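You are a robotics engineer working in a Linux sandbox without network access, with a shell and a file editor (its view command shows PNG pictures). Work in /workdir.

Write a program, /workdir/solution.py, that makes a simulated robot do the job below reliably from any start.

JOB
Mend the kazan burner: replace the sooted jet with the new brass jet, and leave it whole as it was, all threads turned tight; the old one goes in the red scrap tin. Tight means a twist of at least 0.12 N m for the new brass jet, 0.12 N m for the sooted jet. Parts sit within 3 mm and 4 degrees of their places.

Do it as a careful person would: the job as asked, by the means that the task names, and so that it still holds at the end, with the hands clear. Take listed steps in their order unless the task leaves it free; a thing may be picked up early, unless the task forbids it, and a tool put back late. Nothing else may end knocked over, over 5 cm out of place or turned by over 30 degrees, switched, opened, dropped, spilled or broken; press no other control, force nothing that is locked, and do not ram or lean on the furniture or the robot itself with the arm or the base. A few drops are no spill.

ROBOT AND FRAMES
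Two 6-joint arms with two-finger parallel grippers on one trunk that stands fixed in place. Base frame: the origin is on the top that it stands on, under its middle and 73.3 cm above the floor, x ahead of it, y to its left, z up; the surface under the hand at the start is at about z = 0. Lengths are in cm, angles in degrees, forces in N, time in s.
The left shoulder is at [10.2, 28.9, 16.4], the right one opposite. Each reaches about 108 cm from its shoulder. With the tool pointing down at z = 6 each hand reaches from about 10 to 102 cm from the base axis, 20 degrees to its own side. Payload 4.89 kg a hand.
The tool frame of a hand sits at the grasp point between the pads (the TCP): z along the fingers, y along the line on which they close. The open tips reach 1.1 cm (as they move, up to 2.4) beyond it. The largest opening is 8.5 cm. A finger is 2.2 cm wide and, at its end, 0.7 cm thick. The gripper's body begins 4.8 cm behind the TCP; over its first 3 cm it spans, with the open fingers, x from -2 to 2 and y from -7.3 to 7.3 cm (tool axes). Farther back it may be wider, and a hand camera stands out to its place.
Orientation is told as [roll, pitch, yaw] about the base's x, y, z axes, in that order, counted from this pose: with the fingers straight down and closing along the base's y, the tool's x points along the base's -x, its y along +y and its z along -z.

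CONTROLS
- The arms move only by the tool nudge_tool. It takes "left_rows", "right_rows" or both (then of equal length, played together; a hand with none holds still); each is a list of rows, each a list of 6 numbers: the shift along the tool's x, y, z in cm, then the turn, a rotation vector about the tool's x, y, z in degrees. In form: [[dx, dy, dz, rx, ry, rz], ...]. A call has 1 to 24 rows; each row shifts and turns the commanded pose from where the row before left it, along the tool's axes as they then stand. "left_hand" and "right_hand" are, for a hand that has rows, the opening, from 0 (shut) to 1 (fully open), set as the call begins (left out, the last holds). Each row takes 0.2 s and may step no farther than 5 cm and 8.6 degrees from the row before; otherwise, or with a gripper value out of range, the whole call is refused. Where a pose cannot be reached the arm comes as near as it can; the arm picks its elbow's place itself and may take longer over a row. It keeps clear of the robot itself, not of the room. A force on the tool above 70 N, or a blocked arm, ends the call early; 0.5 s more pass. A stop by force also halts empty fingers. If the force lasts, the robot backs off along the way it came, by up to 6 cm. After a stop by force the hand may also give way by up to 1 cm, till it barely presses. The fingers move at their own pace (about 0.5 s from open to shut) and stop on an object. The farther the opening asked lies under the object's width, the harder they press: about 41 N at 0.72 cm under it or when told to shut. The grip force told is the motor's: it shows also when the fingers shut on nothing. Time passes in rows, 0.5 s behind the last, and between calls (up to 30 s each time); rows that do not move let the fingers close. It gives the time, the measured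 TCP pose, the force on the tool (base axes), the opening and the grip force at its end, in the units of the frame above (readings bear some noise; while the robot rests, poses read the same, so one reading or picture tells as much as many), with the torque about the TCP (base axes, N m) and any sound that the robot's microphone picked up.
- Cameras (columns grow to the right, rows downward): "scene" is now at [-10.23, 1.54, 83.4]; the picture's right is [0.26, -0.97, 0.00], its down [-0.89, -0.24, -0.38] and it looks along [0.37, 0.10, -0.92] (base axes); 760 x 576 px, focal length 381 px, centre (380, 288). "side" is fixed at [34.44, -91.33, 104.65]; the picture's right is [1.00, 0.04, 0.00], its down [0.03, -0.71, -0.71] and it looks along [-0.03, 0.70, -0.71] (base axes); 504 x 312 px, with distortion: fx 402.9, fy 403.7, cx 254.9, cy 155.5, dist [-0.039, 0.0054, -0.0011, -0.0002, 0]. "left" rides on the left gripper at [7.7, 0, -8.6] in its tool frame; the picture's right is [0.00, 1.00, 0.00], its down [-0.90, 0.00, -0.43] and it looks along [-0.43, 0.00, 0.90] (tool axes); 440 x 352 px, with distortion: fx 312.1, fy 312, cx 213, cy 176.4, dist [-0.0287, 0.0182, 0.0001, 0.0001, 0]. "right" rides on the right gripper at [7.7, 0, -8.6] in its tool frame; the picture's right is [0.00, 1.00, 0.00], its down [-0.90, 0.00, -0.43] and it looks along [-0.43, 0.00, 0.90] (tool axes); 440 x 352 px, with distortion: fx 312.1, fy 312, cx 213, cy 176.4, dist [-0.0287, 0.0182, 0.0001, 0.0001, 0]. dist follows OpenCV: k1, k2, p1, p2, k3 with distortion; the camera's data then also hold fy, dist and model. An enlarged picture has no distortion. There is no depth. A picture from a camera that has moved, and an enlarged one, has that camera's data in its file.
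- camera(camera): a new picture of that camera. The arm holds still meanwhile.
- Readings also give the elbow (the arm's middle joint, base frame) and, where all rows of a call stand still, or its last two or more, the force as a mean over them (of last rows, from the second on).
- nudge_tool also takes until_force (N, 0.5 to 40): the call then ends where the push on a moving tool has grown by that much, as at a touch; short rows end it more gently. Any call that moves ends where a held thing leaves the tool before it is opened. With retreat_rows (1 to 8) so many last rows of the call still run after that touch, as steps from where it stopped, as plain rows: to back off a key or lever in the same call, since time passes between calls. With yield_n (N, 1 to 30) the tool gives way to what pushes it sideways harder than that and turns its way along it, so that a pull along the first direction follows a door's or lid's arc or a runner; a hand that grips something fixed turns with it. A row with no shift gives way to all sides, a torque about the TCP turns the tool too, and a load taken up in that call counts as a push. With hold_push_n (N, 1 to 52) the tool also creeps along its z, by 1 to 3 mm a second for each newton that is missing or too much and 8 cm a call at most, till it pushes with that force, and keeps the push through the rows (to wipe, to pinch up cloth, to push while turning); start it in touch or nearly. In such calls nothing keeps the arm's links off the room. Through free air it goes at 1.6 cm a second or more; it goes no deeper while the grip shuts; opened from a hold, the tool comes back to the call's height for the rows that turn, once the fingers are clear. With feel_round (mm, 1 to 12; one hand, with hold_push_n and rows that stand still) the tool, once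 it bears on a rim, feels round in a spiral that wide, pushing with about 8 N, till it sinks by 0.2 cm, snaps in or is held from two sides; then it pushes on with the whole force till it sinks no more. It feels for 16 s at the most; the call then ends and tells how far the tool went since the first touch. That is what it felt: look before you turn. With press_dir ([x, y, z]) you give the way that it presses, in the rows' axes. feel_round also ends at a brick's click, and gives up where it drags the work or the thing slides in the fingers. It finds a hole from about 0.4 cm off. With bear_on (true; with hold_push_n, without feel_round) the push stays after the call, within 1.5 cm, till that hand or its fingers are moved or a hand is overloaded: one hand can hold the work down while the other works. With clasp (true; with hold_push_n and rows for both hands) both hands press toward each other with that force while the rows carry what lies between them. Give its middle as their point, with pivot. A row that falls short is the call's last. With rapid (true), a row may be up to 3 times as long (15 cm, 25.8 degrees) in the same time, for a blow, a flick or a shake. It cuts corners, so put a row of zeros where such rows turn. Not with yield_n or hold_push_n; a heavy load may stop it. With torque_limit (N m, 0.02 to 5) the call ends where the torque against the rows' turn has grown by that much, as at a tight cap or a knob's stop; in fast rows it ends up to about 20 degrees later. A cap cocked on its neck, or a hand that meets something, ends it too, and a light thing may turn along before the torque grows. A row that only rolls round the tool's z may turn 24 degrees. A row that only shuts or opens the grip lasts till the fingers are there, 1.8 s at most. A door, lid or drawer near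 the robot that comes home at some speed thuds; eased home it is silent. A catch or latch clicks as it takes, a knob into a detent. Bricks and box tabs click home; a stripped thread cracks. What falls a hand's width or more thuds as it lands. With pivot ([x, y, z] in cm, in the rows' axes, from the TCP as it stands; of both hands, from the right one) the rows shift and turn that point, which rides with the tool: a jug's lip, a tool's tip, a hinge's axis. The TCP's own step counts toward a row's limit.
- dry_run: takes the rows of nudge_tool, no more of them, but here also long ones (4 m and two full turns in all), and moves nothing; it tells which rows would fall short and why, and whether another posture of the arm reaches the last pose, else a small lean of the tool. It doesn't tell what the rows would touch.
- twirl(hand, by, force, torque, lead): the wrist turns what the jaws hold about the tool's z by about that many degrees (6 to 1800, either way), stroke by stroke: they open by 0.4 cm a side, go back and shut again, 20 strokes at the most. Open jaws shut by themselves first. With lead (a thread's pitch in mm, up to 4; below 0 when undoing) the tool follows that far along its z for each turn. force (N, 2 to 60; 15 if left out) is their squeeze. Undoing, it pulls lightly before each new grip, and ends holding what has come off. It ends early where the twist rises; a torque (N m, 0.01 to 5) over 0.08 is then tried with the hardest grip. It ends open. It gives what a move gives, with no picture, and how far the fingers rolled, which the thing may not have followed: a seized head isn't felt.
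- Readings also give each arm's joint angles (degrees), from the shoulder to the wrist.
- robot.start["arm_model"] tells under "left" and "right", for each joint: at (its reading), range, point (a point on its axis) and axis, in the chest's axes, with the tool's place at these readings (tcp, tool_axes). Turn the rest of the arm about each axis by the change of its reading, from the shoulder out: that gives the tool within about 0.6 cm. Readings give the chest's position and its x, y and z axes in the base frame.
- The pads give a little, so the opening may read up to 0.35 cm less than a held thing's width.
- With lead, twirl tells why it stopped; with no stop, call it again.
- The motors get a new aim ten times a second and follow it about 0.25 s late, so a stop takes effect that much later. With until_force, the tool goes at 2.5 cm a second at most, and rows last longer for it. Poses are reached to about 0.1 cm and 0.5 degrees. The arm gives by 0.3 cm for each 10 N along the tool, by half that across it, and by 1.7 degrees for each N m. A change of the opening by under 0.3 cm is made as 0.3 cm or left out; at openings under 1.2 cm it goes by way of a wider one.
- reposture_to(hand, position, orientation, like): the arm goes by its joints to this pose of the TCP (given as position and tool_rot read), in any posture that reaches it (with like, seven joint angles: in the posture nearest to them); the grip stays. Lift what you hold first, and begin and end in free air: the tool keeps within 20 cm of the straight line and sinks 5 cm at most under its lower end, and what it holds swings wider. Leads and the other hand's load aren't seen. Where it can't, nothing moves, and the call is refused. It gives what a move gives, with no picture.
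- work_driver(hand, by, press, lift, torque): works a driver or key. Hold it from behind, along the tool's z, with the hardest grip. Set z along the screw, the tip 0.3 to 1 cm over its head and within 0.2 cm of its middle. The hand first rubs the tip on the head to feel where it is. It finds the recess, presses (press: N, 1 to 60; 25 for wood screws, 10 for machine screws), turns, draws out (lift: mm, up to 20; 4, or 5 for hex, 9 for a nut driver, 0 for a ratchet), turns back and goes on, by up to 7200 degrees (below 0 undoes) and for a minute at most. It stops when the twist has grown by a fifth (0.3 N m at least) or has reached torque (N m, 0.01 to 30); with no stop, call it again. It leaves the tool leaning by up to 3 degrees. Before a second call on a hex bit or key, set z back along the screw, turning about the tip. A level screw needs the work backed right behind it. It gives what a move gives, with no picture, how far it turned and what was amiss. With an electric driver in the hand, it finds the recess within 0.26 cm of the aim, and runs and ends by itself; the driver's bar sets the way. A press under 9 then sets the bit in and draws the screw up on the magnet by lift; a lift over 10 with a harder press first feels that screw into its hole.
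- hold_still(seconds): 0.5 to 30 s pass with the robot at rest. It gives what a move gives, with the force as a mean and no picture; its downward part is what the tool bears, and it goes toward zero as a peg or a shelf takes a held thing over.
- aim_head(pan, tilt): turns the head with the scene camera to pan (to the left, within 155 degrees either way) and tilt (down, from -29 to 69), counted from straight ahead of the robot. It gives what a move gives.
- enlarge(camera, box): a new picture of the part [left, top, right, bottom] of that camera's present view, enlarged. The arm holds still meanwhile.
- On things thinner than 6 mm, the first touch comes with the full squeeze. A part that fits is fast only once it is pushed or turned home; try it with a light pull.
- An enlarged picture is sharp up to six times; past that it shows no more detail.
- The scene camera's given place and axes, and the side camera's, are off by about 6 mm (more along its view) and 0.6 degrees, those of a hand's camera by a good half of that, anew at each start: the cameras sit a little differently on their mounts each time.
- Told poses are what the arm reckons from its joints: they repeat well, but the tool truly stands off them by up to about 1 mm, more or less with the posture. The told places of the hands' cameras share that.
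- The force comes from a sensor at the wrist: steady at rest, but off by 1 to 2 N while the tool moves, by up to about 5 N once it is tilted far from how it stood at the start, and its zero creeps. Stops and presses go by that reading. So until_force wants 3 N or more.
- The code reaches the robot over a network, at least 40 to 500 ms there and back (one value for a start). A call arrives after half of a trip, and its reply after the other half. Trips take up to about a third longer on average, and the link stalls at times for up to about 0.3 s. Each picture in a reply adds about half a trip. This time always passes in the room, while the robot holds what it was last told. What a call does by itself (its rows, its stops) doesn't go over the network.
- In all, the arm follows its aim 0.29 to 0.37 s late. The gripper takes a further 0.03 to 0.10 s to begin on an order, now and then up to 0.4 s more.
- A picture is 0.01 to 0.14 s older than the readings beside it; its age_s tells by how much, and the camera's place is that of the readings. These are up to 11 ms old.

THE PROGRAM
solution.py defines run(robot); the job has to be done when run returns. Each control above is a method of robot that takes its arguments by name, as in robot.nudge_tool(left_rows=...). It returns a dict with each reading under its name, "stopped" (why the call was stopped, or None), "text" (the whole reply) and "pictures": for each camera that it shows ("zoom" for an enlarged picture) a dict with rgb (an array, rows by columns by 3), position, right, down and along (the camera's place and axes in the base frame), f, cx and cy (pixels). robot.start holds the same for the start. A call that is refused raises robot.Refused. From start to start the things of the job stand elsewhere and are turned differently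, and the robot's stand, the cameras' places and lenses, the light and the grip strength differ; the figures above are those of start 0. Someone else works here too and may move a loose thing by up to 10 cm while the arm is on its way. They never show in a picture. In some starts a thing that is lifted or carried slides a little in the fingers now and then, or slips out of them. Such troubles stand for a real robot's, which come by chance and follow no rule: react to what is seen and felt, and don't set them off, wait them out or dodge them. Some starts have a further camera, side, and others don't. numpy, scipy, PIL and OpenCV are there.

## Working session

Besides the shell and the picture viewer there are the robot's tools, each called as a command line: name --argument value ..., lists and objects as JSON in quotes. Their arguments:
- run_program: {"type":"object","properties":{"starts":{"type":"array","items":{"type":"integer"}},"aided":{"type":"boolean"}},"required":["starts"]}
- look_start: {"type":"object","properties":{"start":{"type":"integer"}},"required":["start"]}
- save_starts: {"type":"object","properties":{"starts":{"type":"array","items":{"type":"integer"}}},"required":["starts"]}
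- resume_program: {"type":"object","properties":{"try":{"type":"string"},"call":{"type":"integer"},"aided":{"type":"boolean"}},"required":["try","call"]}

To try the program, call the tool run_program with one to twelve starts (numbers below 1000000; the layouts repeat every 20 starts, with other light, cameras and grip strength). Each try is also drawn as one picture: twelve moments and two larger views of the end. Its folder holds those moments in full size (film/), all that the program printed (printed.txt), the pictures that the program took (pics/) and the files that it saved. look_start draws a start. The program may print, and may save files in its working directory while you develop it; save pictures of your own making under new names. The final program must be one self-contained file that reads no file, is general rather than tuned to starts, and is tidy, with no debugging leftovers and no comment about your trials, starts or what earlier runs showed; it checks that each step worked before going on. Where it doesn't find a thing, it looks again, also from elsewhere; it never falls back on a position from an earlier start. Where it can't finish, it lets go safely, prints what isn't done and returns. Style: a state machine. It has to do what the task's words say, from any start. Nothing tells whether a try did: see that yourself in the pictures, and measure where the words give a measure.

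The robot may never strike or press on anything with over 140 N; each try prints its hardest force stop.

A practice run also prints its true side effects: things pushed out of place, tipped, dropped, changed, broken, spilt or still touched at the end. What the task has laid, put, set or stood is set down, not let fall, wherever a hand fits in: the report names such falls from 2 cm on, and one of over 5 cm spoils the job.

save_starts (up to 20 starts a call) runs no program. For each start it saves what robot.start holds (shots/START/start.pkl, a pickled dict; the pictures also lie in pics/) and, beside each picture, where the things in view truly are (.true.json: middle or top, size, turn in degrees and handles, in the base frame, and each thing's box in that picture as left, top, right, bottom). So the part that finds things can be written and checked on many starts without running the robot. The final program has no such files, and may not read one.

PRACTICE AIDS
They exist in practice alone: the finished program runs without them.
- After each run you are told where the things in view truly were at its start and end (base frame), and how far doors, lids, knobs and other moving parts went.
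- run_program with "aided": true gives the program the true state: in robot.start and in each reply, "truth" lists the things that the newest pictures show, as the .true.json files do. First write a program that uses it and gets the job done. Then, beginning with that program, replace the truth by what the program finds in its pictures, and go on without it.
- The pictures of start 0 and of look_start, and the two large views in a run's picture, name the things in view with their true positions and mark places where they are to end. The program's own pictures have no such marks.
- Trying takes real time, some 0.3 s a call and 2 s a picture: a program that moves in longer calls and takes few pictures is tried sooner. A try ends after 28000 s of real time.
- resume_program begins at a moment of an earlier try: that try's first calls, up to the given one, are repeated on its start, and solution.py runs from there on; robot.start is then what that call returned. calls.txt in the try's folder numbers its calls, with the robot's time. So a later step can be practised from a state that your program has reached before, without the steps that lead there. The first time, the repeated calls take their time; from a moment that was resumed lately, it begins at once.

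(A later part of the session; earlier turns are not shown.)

View /workdir/tmp/all0.png

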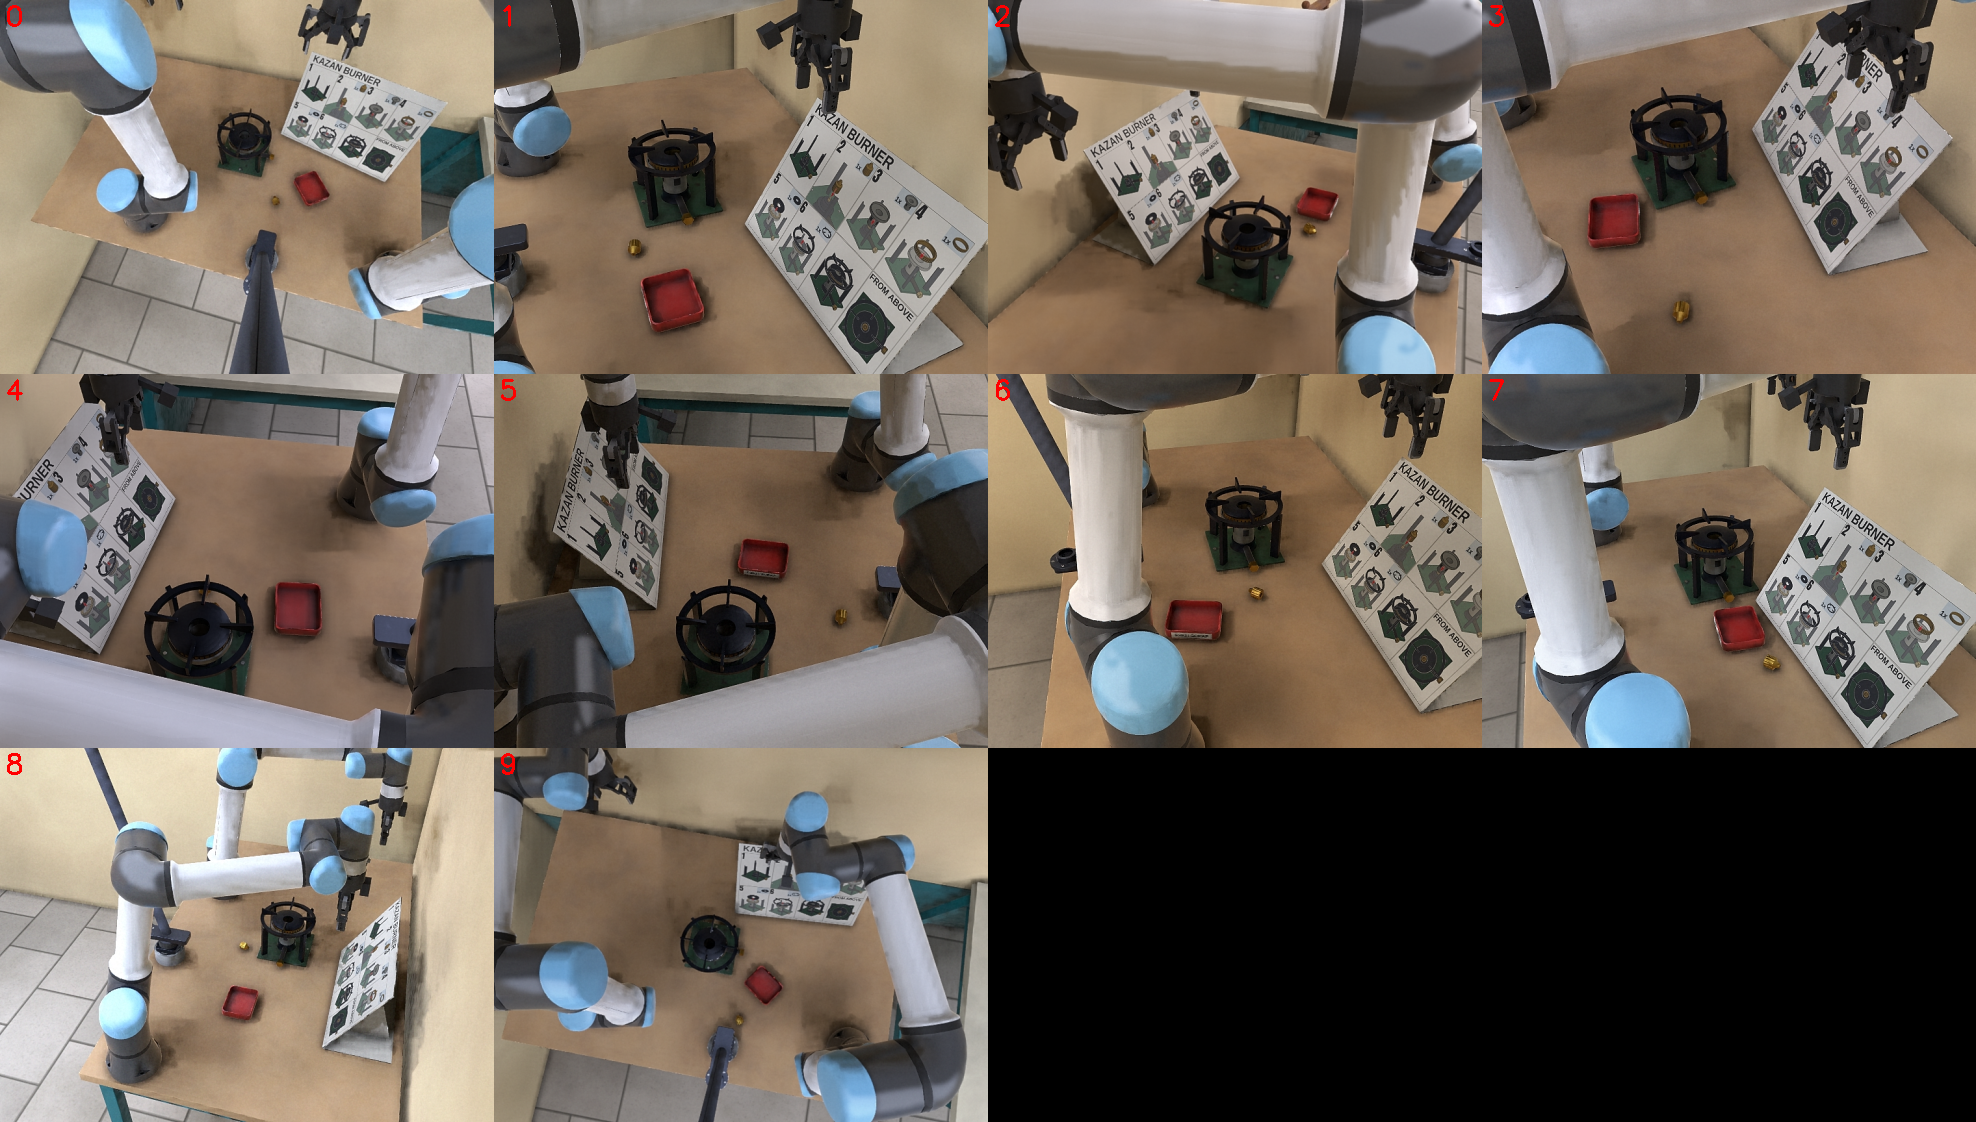

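View /workdir/tmp/all1.png

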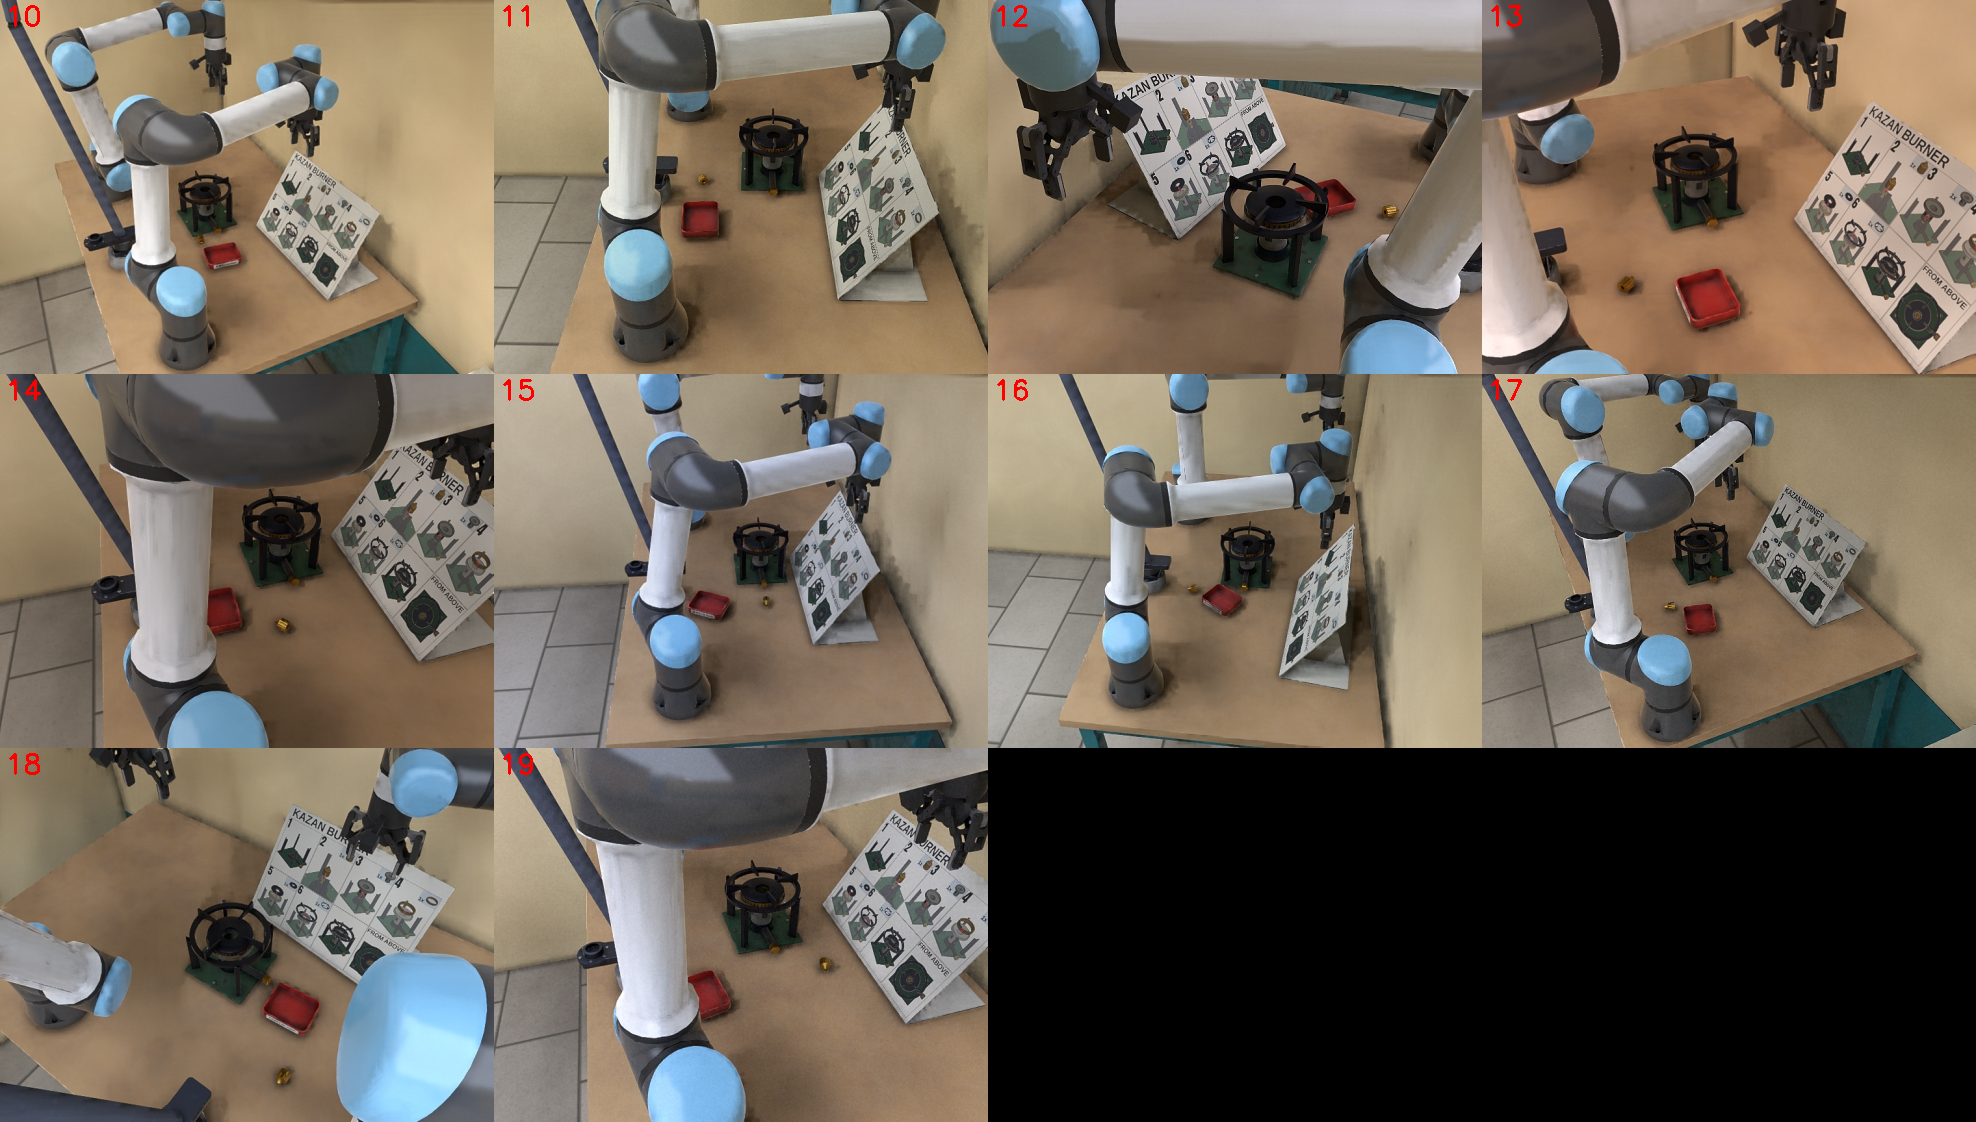

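```bash
cd /workdir; cat > solution.py <<'E'
import numpy as np, json
from PIL import Image
def run(robot):
    print(robot.start.get('truth'))
    for n,b in dict(l1=[400,140,700,370],l2=[440,330,760,576],l3=[520,200,760,430],b=[190,165,380,360],j=[190,355,250,405],t=[210,400,340,520]).items():
        r=robot.enlarge(camera='scene',box=b)
        print(r['text'])
        p=r['pictures']['zoom']
        print({k:(v.shape if k=='rgb' else v) for k,v in p.items()})
        Image.fromarray(p['rgb']).save(f'z_{n}.png')
E
```

```text
(no output)
```

run_program --starts '[1]' --aided true

```text
start 1: the program ran to its end; ended at 2 s after 6 calls; force stops 0; side effects: none; picture: runs/002_start1/film.png
truly, at the start (base frame, cm): burner head middle [37.0, 15.0, 6.9], turned -90.0 degrees; brass flame ring middle [37.0, 15.0, 10.9], turned -90.0 degrees; flame cap middle [37.0, 15.0, 11.8], turned -90.0 degrees; kazan support ring middle [37.0, 15.0, 13.5], turned -90.0 degrees; new brass jet middle [25.0, 0.0, 1.2], turned -105.0 degrees; gorelka scrap top [29.0, -15.0, 0.4], turned -90.0 degrees; leaflet middle [60.0, -19.1, 13.3], turned -84.0 degrees; red scrap tin middle [29.0, -15.0, 1.3], turned -90.0 degrees
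truly, at the end (base frame, cm): burner head middle [37.0, 15.0, 6.9], turned -90.0 degrees; brass flame ring middle [37.0, 15.0, 10.9], turned -90.0 degrees; flame cap middle [37.0, 15.0, 11.8], turned -90.0 degrees; kazan support ring middle [37.0, 15.0, 13.5], turned -90.0 degrees; new brass jet middle [25.0, 0.0, 1.2], turned -105.0 degrees; gorelka scrap top [29.0, -15.0, 0.4], turned -90.0 degrees; leaflet middle [60.0, -19.1, 13.3], turned -84.0 degrees; red scrap tin middle [29.0, -15.0, 1.3], turned -90.0 degrees
90.0, 'tilt': 0, 'foot_top_z': [11.1, 12.4]}, {'name': 'kazan support ring', 'centre': [37.0, 15.0, 13.5], 'size': [18.4, 18.4, 3.4], 'yaw': -90.0, 'tilt': 0, 'foot_top_z': [11.8, 15.2]}, {'name': 'new brass jet', 'centre': [25.0, 0.0, 1.2], 'size': [2.4, 2.4, 3.0], 'yaw': -105.0, 'tilt': 90, 'foot_top_z': [0.0, 2.4]}, {'name': 'gorelka scrap', 'top': [29.0, -15.0, 0.4], 'size': [10.4, 8.4], 'yaw': -90.0}, {'name': 'leaflet', 'centre': [60.0, -19.1, 13.3], 'size': [42.0, 19.3, 26.5], 'yaw': -84.0, 'tilt': 0, 'foot_top_z': [0.0, 26.5]}, {'name': 'red scrap tin', 'centre': [29.0, -15.0, 1.3], 'size': [11.0, 9.0, 2.5], 'yaw': -90.0, 'tilt': 0, 'foot_top_z': [0.0, 2.5]}]
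2.50 times; it has an f, cx and cy of its own
{'position': array([ 20.53, -75.13,  68.38]), 'right': array([ 0.9435, -0.3314,  0.    ]), 'down': array([-0.1963, -0.5588, -0.8058]), 'along': array([ 0.267 ,  0.7602, -0.5922]), 'f': 1922.3, 'cx': -45.7, 'cy': 370.6, 'age_s': 0.099, 'rgb': (576, 760, 3)}
2.34 times; it has an f, cx and cy of its own
{'position': array([ 20.53, -75.13,  68.38]), 'right': array([ 0.9435, -0.3314,  0.    ]), 'down': array([-0.1963, -0.5588, -0.8058]), 'along': array([ 0.267 ,  0.7602, -0.5922]), 'f': 1797.3, 'cx': -129.8, 'cy': -98.3, 'age_s': 0.125, 'rgb': (576, 760, 3)}
2.50 times; it has an f, cx and cy of its own
{'position': array([ 20.53, -75.13,  68.38]), 'right': array([ 0.9435, -0.3314,  0.    ]), 'down': array([-0.1963, -0.5588, -0.8058]), 'along': array([ 0.267 ,  0.7602, -0.5922]), 'f': 1922.3, 'cx': -191.7, 'cy': 220.4, 'age_s': 0.109, 'rgb': (576, 760, 3)}
2.95 times; it has an f, cx and cy of its own
{'position': array([ 20.53, -75.13,  68.38]), 'right': array([ 0.9435, -0.3314,  0.    ]), 'down': array([-0.1963, -0.5588, -0.8058]), 'along': array([ 0.267 ,  0.7602, -0.5922]), 'f': 2267.3, 'cx': 660.6, 'cy': 363.3, 'age_s': 0.125, 'rgb': (576, 760, 3)}
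11.52 times; it has an f, cx and cy of its own
{'position': array([ 20.53, -75.13,  68.38]), 'right': array([ 0.9435, -0.3314,  0.    ]), 'down': array([-0.1963, -0.5588, -0.8058]), 'along': array([ 0.267 ,  0.7602, -0.5922]), 'f': 8842.5, 'cx': 2223.2, 'cy': -771.8, 'age_s': 0.115, 'rgb': (576, 760, 3)}
4.80 times; it has an f, cx and cy of its own
{'position': array([ 20.53, -75.13,  68.38]), 'right': array([ 0.9435, -0.3314,  0.    ]), 'down': array([-0.1963, -0.5588, -0.8058]), 'along': array([ 0.267 ,  0.7602, -0.5922]), 'f': 3684.4, 'cx': 884.0, 'cy': -537.6, 'age_s': 0.102, 'rgb': (576, 760, 3)}
```

```bash
cd /workdir; ls runs/002_start1 runs/002_start1/*/; cat runs/002_start1/calls.txt; python3 - <<'E'
import cv2,numpy as np
d='runs/002_start1/'
ims=[cv2.imread(d+f'z_{n}.png') for n in ['l1','l2','l3','b','j','t']]
cv2.imwrite('tmp/a.png',np.vstack([np.hstack(ims[:2]),np.hstack(ims[3:5])]))
E
```

```text
runs/002_start1:
calls.txt
film
film.png
pics
printed.txt
solution.py
z_b.png
z_j.png
z_l1.png
z_l2.png
z_l3.png
z_t.png

runs/002_start1/film/:
00_0s.png
01_0s.png
02_0s.png
03_0s.png
04_0s.png
05_0s.png
06_2s.png
07_2s.png
08_2s.png
09_2s.png
10_2s.png
11_2s.png

runs/002_start1/pics/:
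000_left.json
000_left.png
000_right.json
000_right.png
000_scene.json
000_scene.png
000_side.json
000_side.png
001_zoom.json
001_zoom.png
002_zoom.json
002_zoom.png
003_zoom.json
003_zoom.png
004_zoom.json
004_zoom.png
005_zoom.json
005_zoom.png
006_zoom.json
006_zoom.png
1 0.1 s enlarge
2 0.4 s enlarge
3 0.8 s enlarge
4 1.1 s enlarge
5 1.5 s enlarge
6 1.9 s enlarge
```

View /workdir/tmp/a.png

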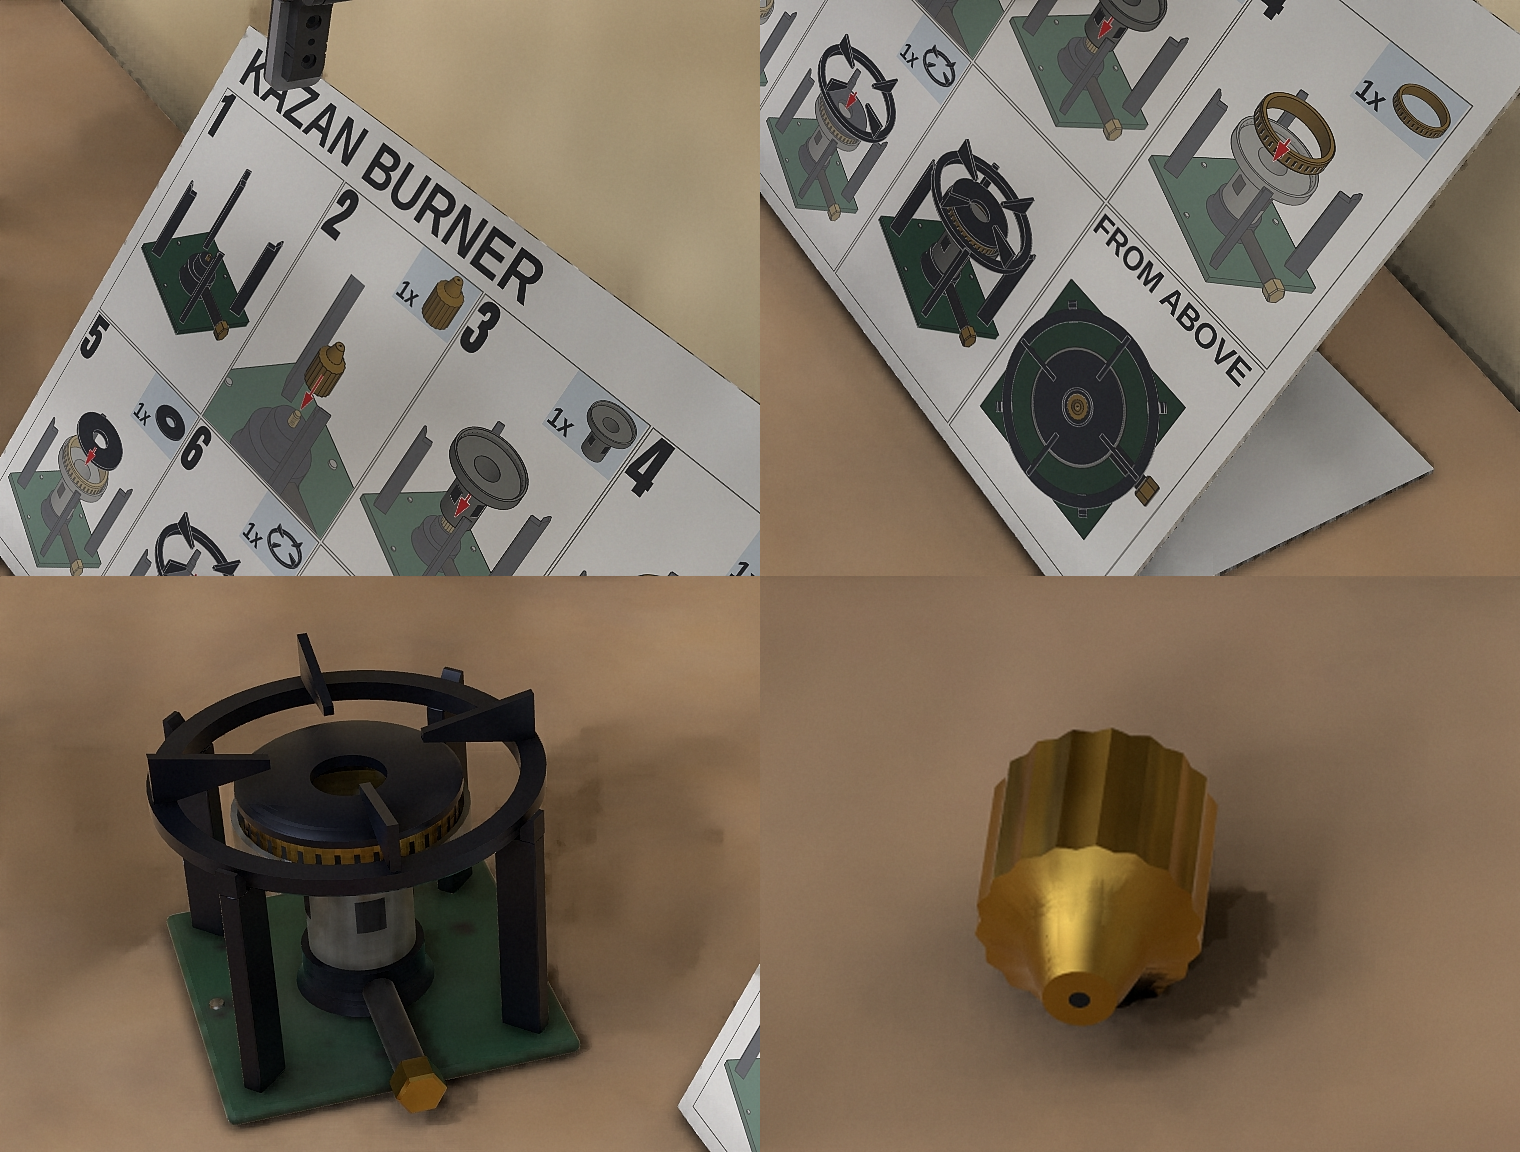

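```bash
cd /workdir; cat > solution.py <<'E'
import numpy as np, json
from PIL import Image
def run(robot):
    cs=dict(p1=(455,240),p2=(505,300),p3=(572,338),p4=(672,385),p5=(415,340),p6=(475,372),p7=(528,428),p8=(575,500))
    for n,(u,v) in cs.items():
        r=robot.enlarge(camera='scene',box=[u-66,v-55,u+66,v+55])
        Image.fromarray(r['pictures']['zoom']['rgb']).save(f'z_{n}.png')
E
```

```text
(no output)
```

run_program --starts '[1]' --aided true

```text
start 1: the program ran to its end; ended at 3 s after 8 calls; force stops 0; side effects: none; picture: runs/003_start1/film.png
truly, at the start (base frame, cm): burner head middle [37.0, 15.0, 6.9], turned -90.0 degrees; brass flame ring middle [37.0, 15.0, 10.9], turned -90.0 degrees; flame cap middle [37.0, 15.0, 11.8], turned -90.0 degrees; kazan support ring middle [37.0, 15.0, 13.5], turned -90.0 degrees; new brass jet middle [25.0, 0.0, 1.2], turned -105.0 degrees; gorelka scrap top [29.0, -15.0, 0.4], turned -90.0 degrees; leaflet middle [60.0, -19.1, 13.3], turned -84.0 degrees; red scrap tin middle [29.0, -15.0, 1.3], turned -90.0 degrees
truly, at the end (base frame, cm): burner head middle [37.0, 15.0, 6.9], turned -90.0 degrees; brass flame ring middle [37.0, 15.0, 10.9], turned -90.0 degrees; flame cap middle [37.0, 15.0, 11.8], turned -90.0 degrees; kazan support ring middle [37.0, 15.0, 13.5], turned -90.0 degrees; new brass jet middle [25.0, 0.0, 1.2], turned -105.0 degrees; gorelka scrap top [29.0, -15.0, 0.4], turned -90.0 degrees; leaflet middle [60.0, -19.1, 13.3], turned -84.0 degrees; red scrap tin middle [29.0, -15.0, 1.3], turned -90.0 degrees
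```

```bash
cd /workdir; python3 - <<'E'
import cv2,numpy as np,glob
d=sorted(glob.glob('runs/*'))[-1]+'/'
ims=[cv2.imread(d+f'z_p{n}.png') for n in range(1,9)]
g=lambda x:(255*(x/255.)**0.7).astype(np.uint8)
cv2.imwrite('tmp/a.png',g(np.vstack([np.hstack(ims[:2]),np.hstack(ims[2:4])])))
cv2.imwrite('tmp/b.png',g(np.vstack([np.hstack(ims[4:6]),np.hstack(ims[6:8])])))
E
```

```text
(no output)
```

View /workdir/tmp/a.png

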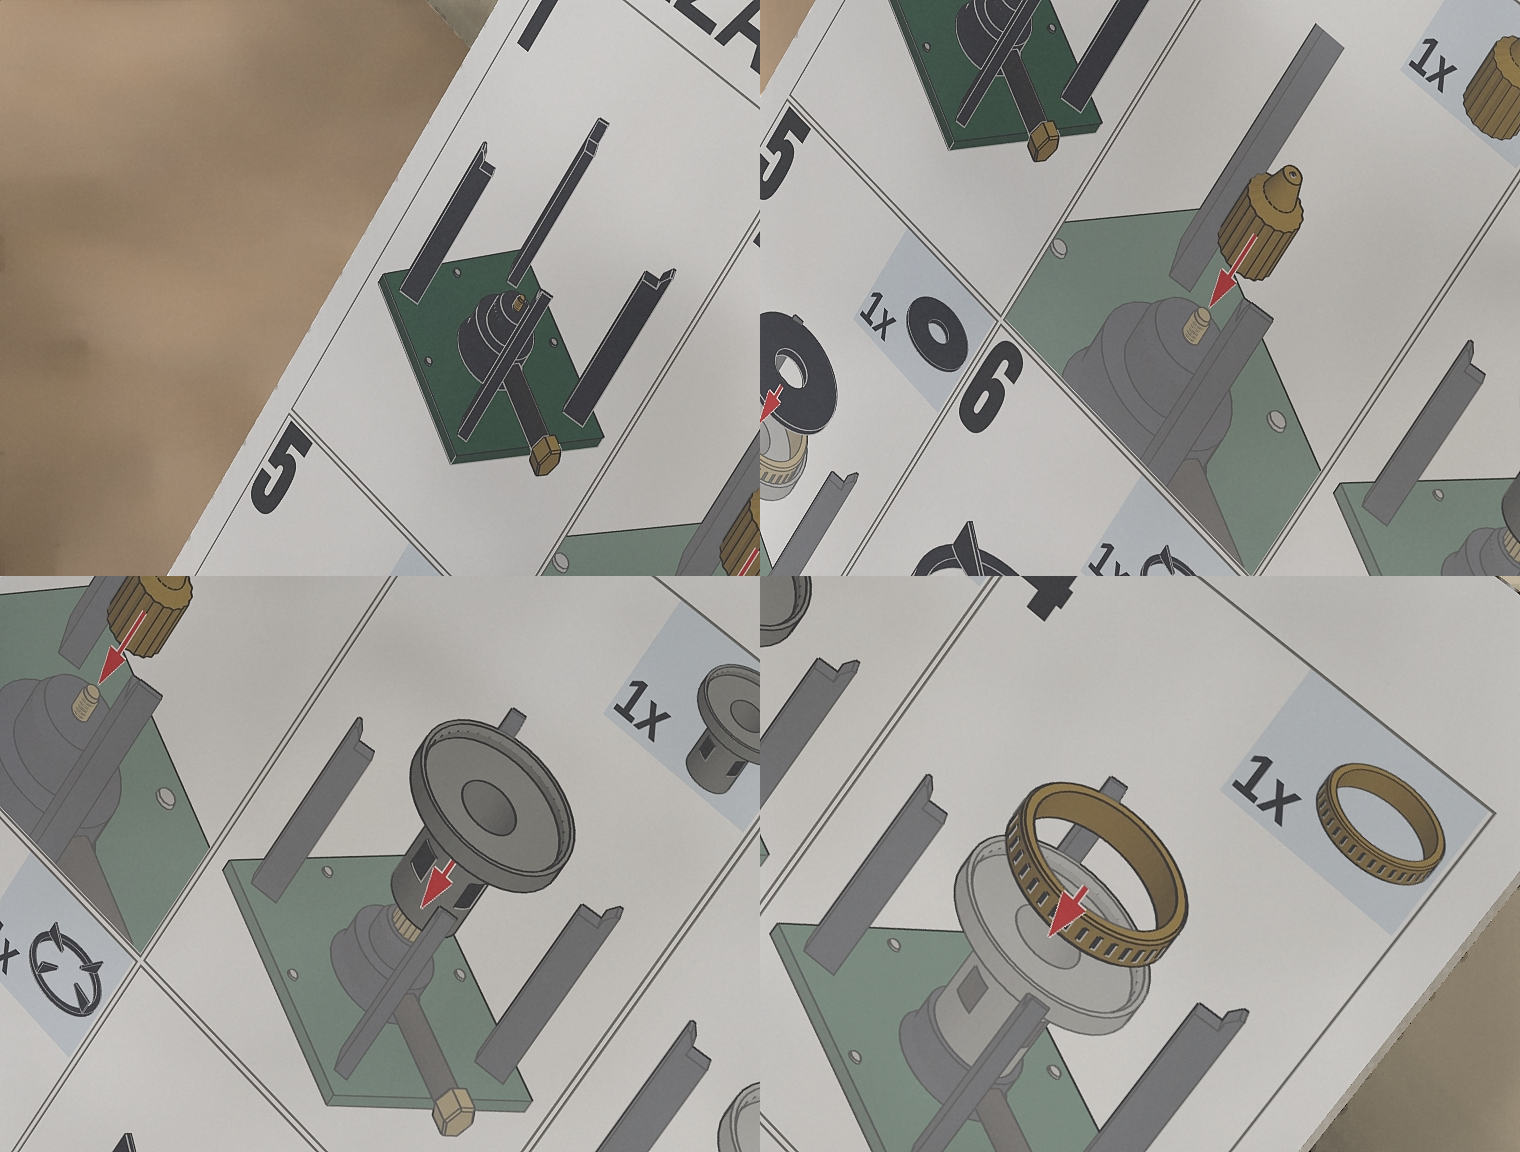

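View /workdir/tmp/b.png

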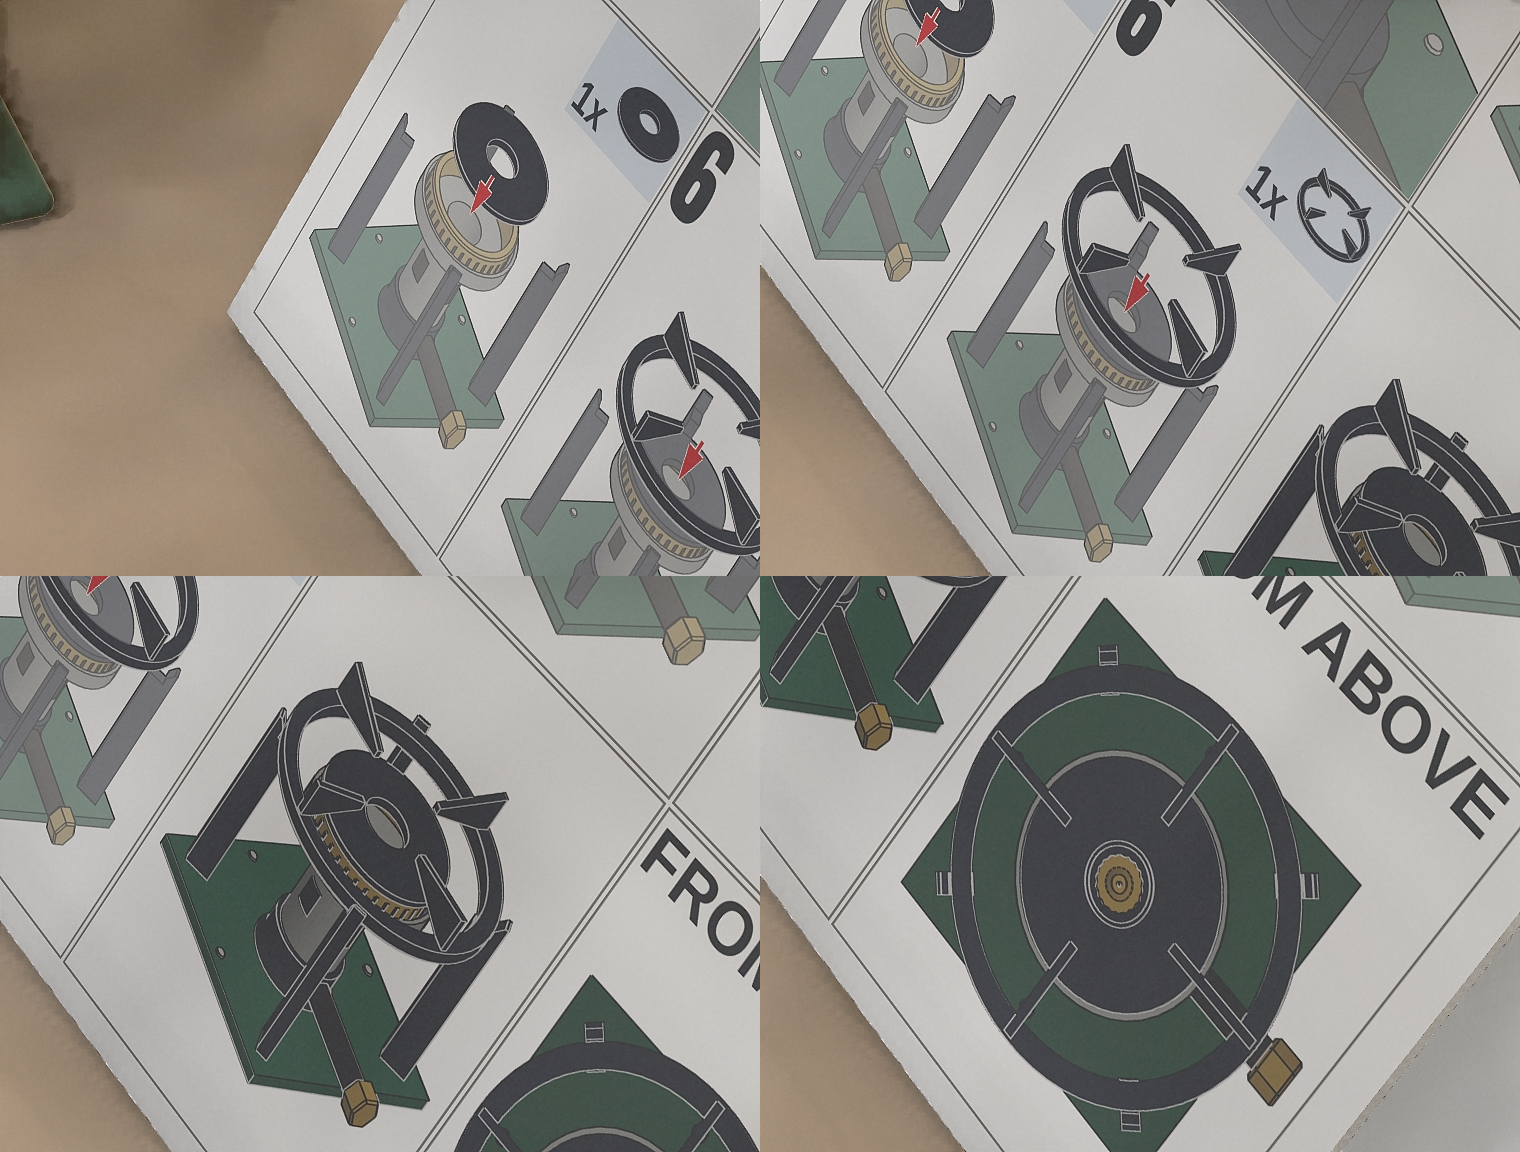

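```bash
cd /workdir; mkdir -p dev; cat > dev/lib0.py <<'E'
import numpy as np, json, pickle, time, math
from PIL import Image
from scipy.spatial.transform import Rotation as Rot
R0=np.diag([-1.,1,-1])
def rpy(r,p,y): return Rot.from_euler('xyz',[r,p,y],degrees=True).as_matrix()@R0
def Rz(a): return Rot.from_euler('z',a,degrees=True).as_matrix()
def ori(yaw,pitch=0): return rpy(0,pitch,yaw)
class X:
    def __init__(s,robot,side='left'):
        s.r=robot; s.side=side; s.last=robot.start; s.n=0
    def pose(s,side=None):
        side=side or s.side
        return np.array(s.last[side+'_position'],float), rpy(*s.last[side+'_tool_rot'])
    def rows(s,p0,Ra,p1,Rb,step,rstep):
        rv=Rot.from_matrix(Ra.T@Rb).as_rotvec()
        n=max(1,int(math.ceil(max(np.linalg.norm(p1-p0)/step,np.degrees(np.linalg.norm(rv))/rstep))))
        out=[];R=Ra
        for i in range(n):
            out.append([*map(float,R.T@(p1-p0)/n),*map(float,np.degrees(rv)/n)])
            R=R@Rot.from_rotvec(rv/n).as_matrix()
        return out
    def nudge(s,rows,side=None,grip=None,**kw):
        side=side or s.side
        for i in range(0,len(rows),24):
            a={side+'_rows':rows[i:i+24]}
            if grip is not None: a[side+'_hand']=min(1,max(0,grip/8.5))
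            s.last=s.r.nudge_tool(**a,**kw)
            if s.last['stopped']: break
        return s.last
    def go(s,p=None,R=None,step=4.5,rstep=8,side=None,grip=None,**kw):
        p0,Ra=s.pose(side)
        p=p0 if p is None else np.array(p,float); R=Ra if R is None else R
        return s.nudge(s.rows(p0,Ra,p,R,step,rstep),side,grip,**kw)
    def grip(s,w,n=3,side=None): return s.nudge([[0]*6]*n,side,w)
    def show(s,tag='',side=None):
        side=side or s.side; L=s.last
        print(tag,'t',L['time_s'],L[side+'_position'],L[side+'_tool_rot'],'F',L[side+'_ft_force'],'T',L[side+'_torque'],'w',L[side+'_grip_width'],L[side+'_finger_force'],'stop:',L['stopped'],[ (k,v) for k,v in L.items() if 'sound' in k])
    def truth(s,name):
        for t in s.last.get('truth',[]):
            if t['name']==name: return t
    def save(s,pic,name):
        Image.fromarray(pic['rgb']).save(name+'.png')
        pickle.dump(dict(pic,tcp=s.pose()),open(name+'.pkl','wb'))
    def snap(s,name,cam=None):
        cam=cam or s.side
        r=s.r.camera(camera=cam); s.save(r['pictures'][cam],name); s.lp=r['pictures'][cam]; return r
    def zoom(s,name,P,rad,cam=None,pic=None):
        cam=cam or s.side
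        if pic is None:
            if cam in('left','right'):
                p,R=s.pose(cam); b=s.r.start['pictures'][cam]
                pic=dict(position=p+R@[7.7,0,-8.6],right=R@[0,1,0],down=R@[-.9025,0,-.4307],along=R@[-.4307,0,.9025],f=b['f'],cx=b['cx'],cy=b['cy'])
            else: pic=s.r.start['pictures'][cam]
        d=np.array(P)-pic['position']; z=d@pic['along']
        u=pic['cx']+pic['f']*d@pic['right']/z; v=pic['cy']+pic['f']*d@pic['down']/z; h=pic['f']*rad/z
        r=s.r.enlarge(camera=cam,box=[int(u-h),int(v-h),int(u+h),int(v+h)])
        s.save(r['pictures']['zoom'],name); return r
    def aim(s,P,dist,yaw,tilt=0):
        """camera looks at P from dist, tilt from vertical"""
        R=ori(yaw,25.5-tilt)
        al=R@[-.4307,0,.9025]
        c=np.array(P)-al*dist
        return c-R@[7.7,0,-8.6],R
E
cat > dev/e1.py <<'E'
def run(robot):
    x=X(robot)
    B=np.array(x.truth('burner head')['centre']); 
    t=time.time()
    r=x.go([30,-45,45],side='right'); print(r['text']); print(list(r), list(r['pictures']),time.time()-t)
    p,R=x.aim([B[0],B[1],12],30,0); print(p)
    x.go(p,R); x.show()
    r=x.snap('top'); print(r['text']); print(list(r))
    r=x.zoom('topz',[B[0],B[1],12],11); print(r['text']); print(list(r))
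    x.zoom('topzz',[B[0],B[1],12],4)
    for yaw,tilt in [(-90,45),(-90,75)]:
        p,R=x.aim([B[0],B[1],10],32,yaw,tilt); print(p)
        x.go(p,R); x.show()
        x.snap(f's{tilt}')
        x.zoom(f's{tilt}z',[B[0],B[1],8],11)
        x.zoom(f's{tilt}zz',[B[0],B[1],11],4)
        x.zoom(f'sc{tilt}',x.pose()[0],20,cam='scene')
E
cat > mk.sh <<'E'
#!/bin/bash
cat dev/lib0.py dev/$1.py > solution.py
E
chmod +x mk.sh; ./mk.sh e1
cat > dev/mont.py <<'E'
import sys,glob,cv2,numpy as np,os
# usage: mont.py rundir|- cols gamma names...
d=sys.argv[1]
if d=='-': d=sorted(glob.glob('/workdir/runs/*'))[-1]
elif not os.path.isdir(d): d=glob.glob('/workdir/runs/'+d+'*')[0]
cols=int(sys.argv[2]); g=float(sys.argv[3])
ims=[]
for n in sys.argv[4:]:
    for f in sorted(glob.glob(f'{d}/{n}.png')):
        im=cv2.imread(f); im=(255*(im/255.)**g).astype(np.uint8)
        cv2.putText(im,os.path.basename(f)[:-4],(4,14),0,0.5,(0,255,255),1); ims.append(im)
H=max(i.shape[0] for i in ims);W=max(i.shape[1] for i in ims)
ims=[cv2.resize(i,(W,H)) for i in ims]
while len(ims)%cols: ims.append(np.zeros_like(ims[0]))
o=np.vstack([np.hstack(ims[r:r+cols]) for r in range(0,len(ims),cols)])
mw=int(os.environ.get('MW',1600))
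if o.shape[1]>mw: o=cv2.resize(o,None,fx=mw/o.shape[1],fy=mw/o.shape[1],interpolation=cv2.INTER_AREA)
cv2.imwrite('/workdir/tmp/a.png',o)
E
```

```text
(no output)
```

run_program --starts '[1]' --aided true

```text
start 1: the program crashed; ended at 10 s after 10 calls; force stops 0; side effects: none; picture: runs/004_start1/film.png
truly, at the start (base frame, cm): burner head middle [37.0, 15.0, 6.9], turned -90.0 degrees; brass flame ring middle [37.0, 15.0, 10.9], turned -90.0 degrees; flame cap middle [37.0, 15.0, 11.8], turned -90.0 degrees; kazan support ring middle [37.0, 15.0, 13.5], turned -90.0 degrees; new brass jet middle [25.0, 0.0, 1.2], turned -105.0 degrees; gorelka scrap top [29.0, -15.0, 0.4], turned -90.0 degrees; leaflet middle [60.0, -19.1, 13.3], turned -84.0 degrees; red scrap tin middle [29.0, -15.0, 1.3], turned -90.0 degrees
truly, at the end (base frame, cm): burner head middle [37.0, 15.0, 6.9], turned -90.0 degrees; brass flame ring middle [37.0, 15.0, 10.9], turned -90.0 degrees; flame cap middle [37.0, 15.0, 11.8], turned -90.0 degrees; kazan support ring middle [37.0, 15.0, 13.5], turned -90.0 degrees; new brass jet middle [25.0, 0.0, 1.2], turned -105.0 degrees; gorelka scrap top [29.0, -15.0, 0.4], turned -90.0 degrees
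time_s: 2.7
left_position: [52.17, 44.7, 38.67]
left_tool_rot: [0.1, 0.0, -0.1]
left_ft_force: [0.0, 0.1, 0.2]
left_torque: [-0.01, 0.0, -0.01]
left_grip_width: 8.53
left_finger_force: 0.0
left_joint angles: [-20.1, -6.4, 0.0, 90.2, 83.8, 90.1, -20.2]
left_elbow: [1.79, 39.7, 58.61]
right_position: [30.0, -44.91, 44.94]
right_tool_rot: [0.2, -0.2, 0.0]
right_ft_force: [0.0, 0.6, -0.4]
right_torque: [-0.08, 0.0, -0.01]
right_grip_width: 8.53
right_finger_force: 0.0
right_joint angles: [-40.8, -35.5, 0.0, 97.9, 62.5, 89.7, -40.8]
right_elbow: [-12.2, -25.3, 51.0]
right joints allow a turn about the tool's z of: [210.0, -130.0]
chest position: [-0.01, -0.01, 16.4]
chest axes: [[1.0, 0.0, 0.0], [0.0, 1.0, 0.0], [0.0, 0.0, 1.0]]
['stopped', 'text', 'time_s', 'left_position', 'left_tool_rot', 'left_ft_force', 'left_torque', 'left_grip_width', 'left_finger_force', 'left_joint angles', 'left_elbow', 'right_position', 'right_tool_rot', 'right_ft_force', 'right_torque', 'right_grip_width', 'right_finger_force', 'right_joint angles', 'right_elbow', "right joints allow a turn about the tool's z of", 'chest position', 'chest axes', 'truth', 'pictures'] [] 1.4729969501495361
[40.24129474 15.         30.92296156]
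 t 5.2 [40.26, 14.92, 30.98] [0.1, 25.6, 0.0] F [0.5, 0.0, 0.3] T [0.0, 0.03, 0.01] w 8.53 0.1 stop: None []
taken
['stopped', 'text', 'taken', 'truth', 'pictures']
1.53 times; it has an f, cx and cy of its own
['stopped', 'text', '1.53 times; it has an f, cx and cy of its own', 'truth', 'pictures']
[37.         27.50312571 27.0864226 ]
 t 9.1 [37.03, 27.5, 27.01] [0.1, -19.7, -90.2] F [0.1, 0.7, 0.9] T [0.0, 0.04, -0.02] w 8.53 0.1 stop: None []
Traceback (most recent call last):
  File "solution.py", line 80, in run
    x.zoom(f'sc{tilt}',x.pose()[0],20,cam='scene')
    ~~~~~~^^^^^^^^^^^^^^^^^^^^^^^^^^^^^^^^^^^^^^^^
  File "solution.py", line 56, in zoom
    r=s.r.enlarge(camera=cam,box=[int(u-h),int(v-h),int(u+h),int(v+h)])
Refused: -51 is not a number from 0 to 576
```

```bash
cd /workdir; cat $(ls -d runs/* | tail -1)/printed.txt; python3 dev/mont.py - 3 0.6 top topz topzz s45 s45z s45zz s75 s75z s75zz
```

```text
time_s: 2.7
left_position: [52.17, 44.7, 38.67]
left_tool_rot: [0.1, 0.0, -0.1]
left_ft_force: [0.0, 0.1, 0.2]
left_torque: [-0.01, 0.0, -0.01]
left_grip_width: 8.53
left_finger_force: 0.0
left_joint angles: [-20.1, -6.4, 0.0, 90.2, 83.8, 90.1, -20.2]
left_elbow: [1.79, 39.7, 58.61]
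right_position: [30.0, -44.91, 44.94]
right_tool_rot: [0.2, -0.2, 0.0]
right_ft_force: [0.0, 0.6, -0.4]
right_torque: [-0.08, 0.0, -0.01]
right_grip_width: 8.53
right_finger_force: 0.0
right_joint angles: [-40.8, -35.5, 0.0, 97.9, 62.5, 89.7, -40.8]
right_elbow: [-12.2, -25.3, 51.0]
right joints allow a turn about the tool's z of: [210.0, -130.0]
chest position: [-0.01, -0.01, 16.4]
chest axes: [[1.0, 0.0, 0.0], [0.0, 1.0, 0.0], [0.0, 0.0, 1.0]]
['stopped', 'text', 'time_s', 'left_position', 'left_tool_rot', 'left_ft_force', 'left_torque', 'left_grip_width', 'left_finger_force', 'left_joint angles', 'left_elbow', 'right_position', 'right_tool_rot', 'right_ft_force', 'right_torque', 'right_grip_width', 'right_finger_force', 'right_joint angles', 'right_elbow', "right joints allow a turn about the tool's z of", 'chest position', 'chest axes', 'truth', 'pictures'] [] 1.4729969501495361
[40.24129474 15.         30.92296156]
 t 5.2 [40.26, 14.92, 30.98] [0.1, 25.6, 0.0] F [0.5, 0.0, 0.3] T [0.0, 0.03, 0.01] w 8.53 0.1 stop: None []
taken
['stopped', 'text', 'taken', 'truth', 'pictures']
1.53 times; it has an f, cx and cy of its own
['stopped', 'text', '1.53 times; it has an f, cx and cy of its own', 'truth', 'pictures']
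[37.         27.50312571 27.0864226 ]
 t 9.1 [37.03, 27.5, 27.01] [0.1, -19.7, -90.2] F [0.1, 0.7, 0.9] T [0.0, 0.04, -0.02] w 8.53 0.1 stop: None []
Traceback (most recent call last):
  File "solution.py", line 80, in run
    x.zoom(f'sc{tilt}',x.pose()[0],20,cam='scene')
    ~~~~~~^^^^^^^^^^^^^^^^^^^^^^^^^^^^^^^^^^^^^^^^
  File "solution.py", line 56, in zoom
    r=s.r.enlarge(camera=cam,box=[int(u-h),int(v-h),int(u+h),int(v+h)])
Refused: -51 is not a number from 0 to 576
```

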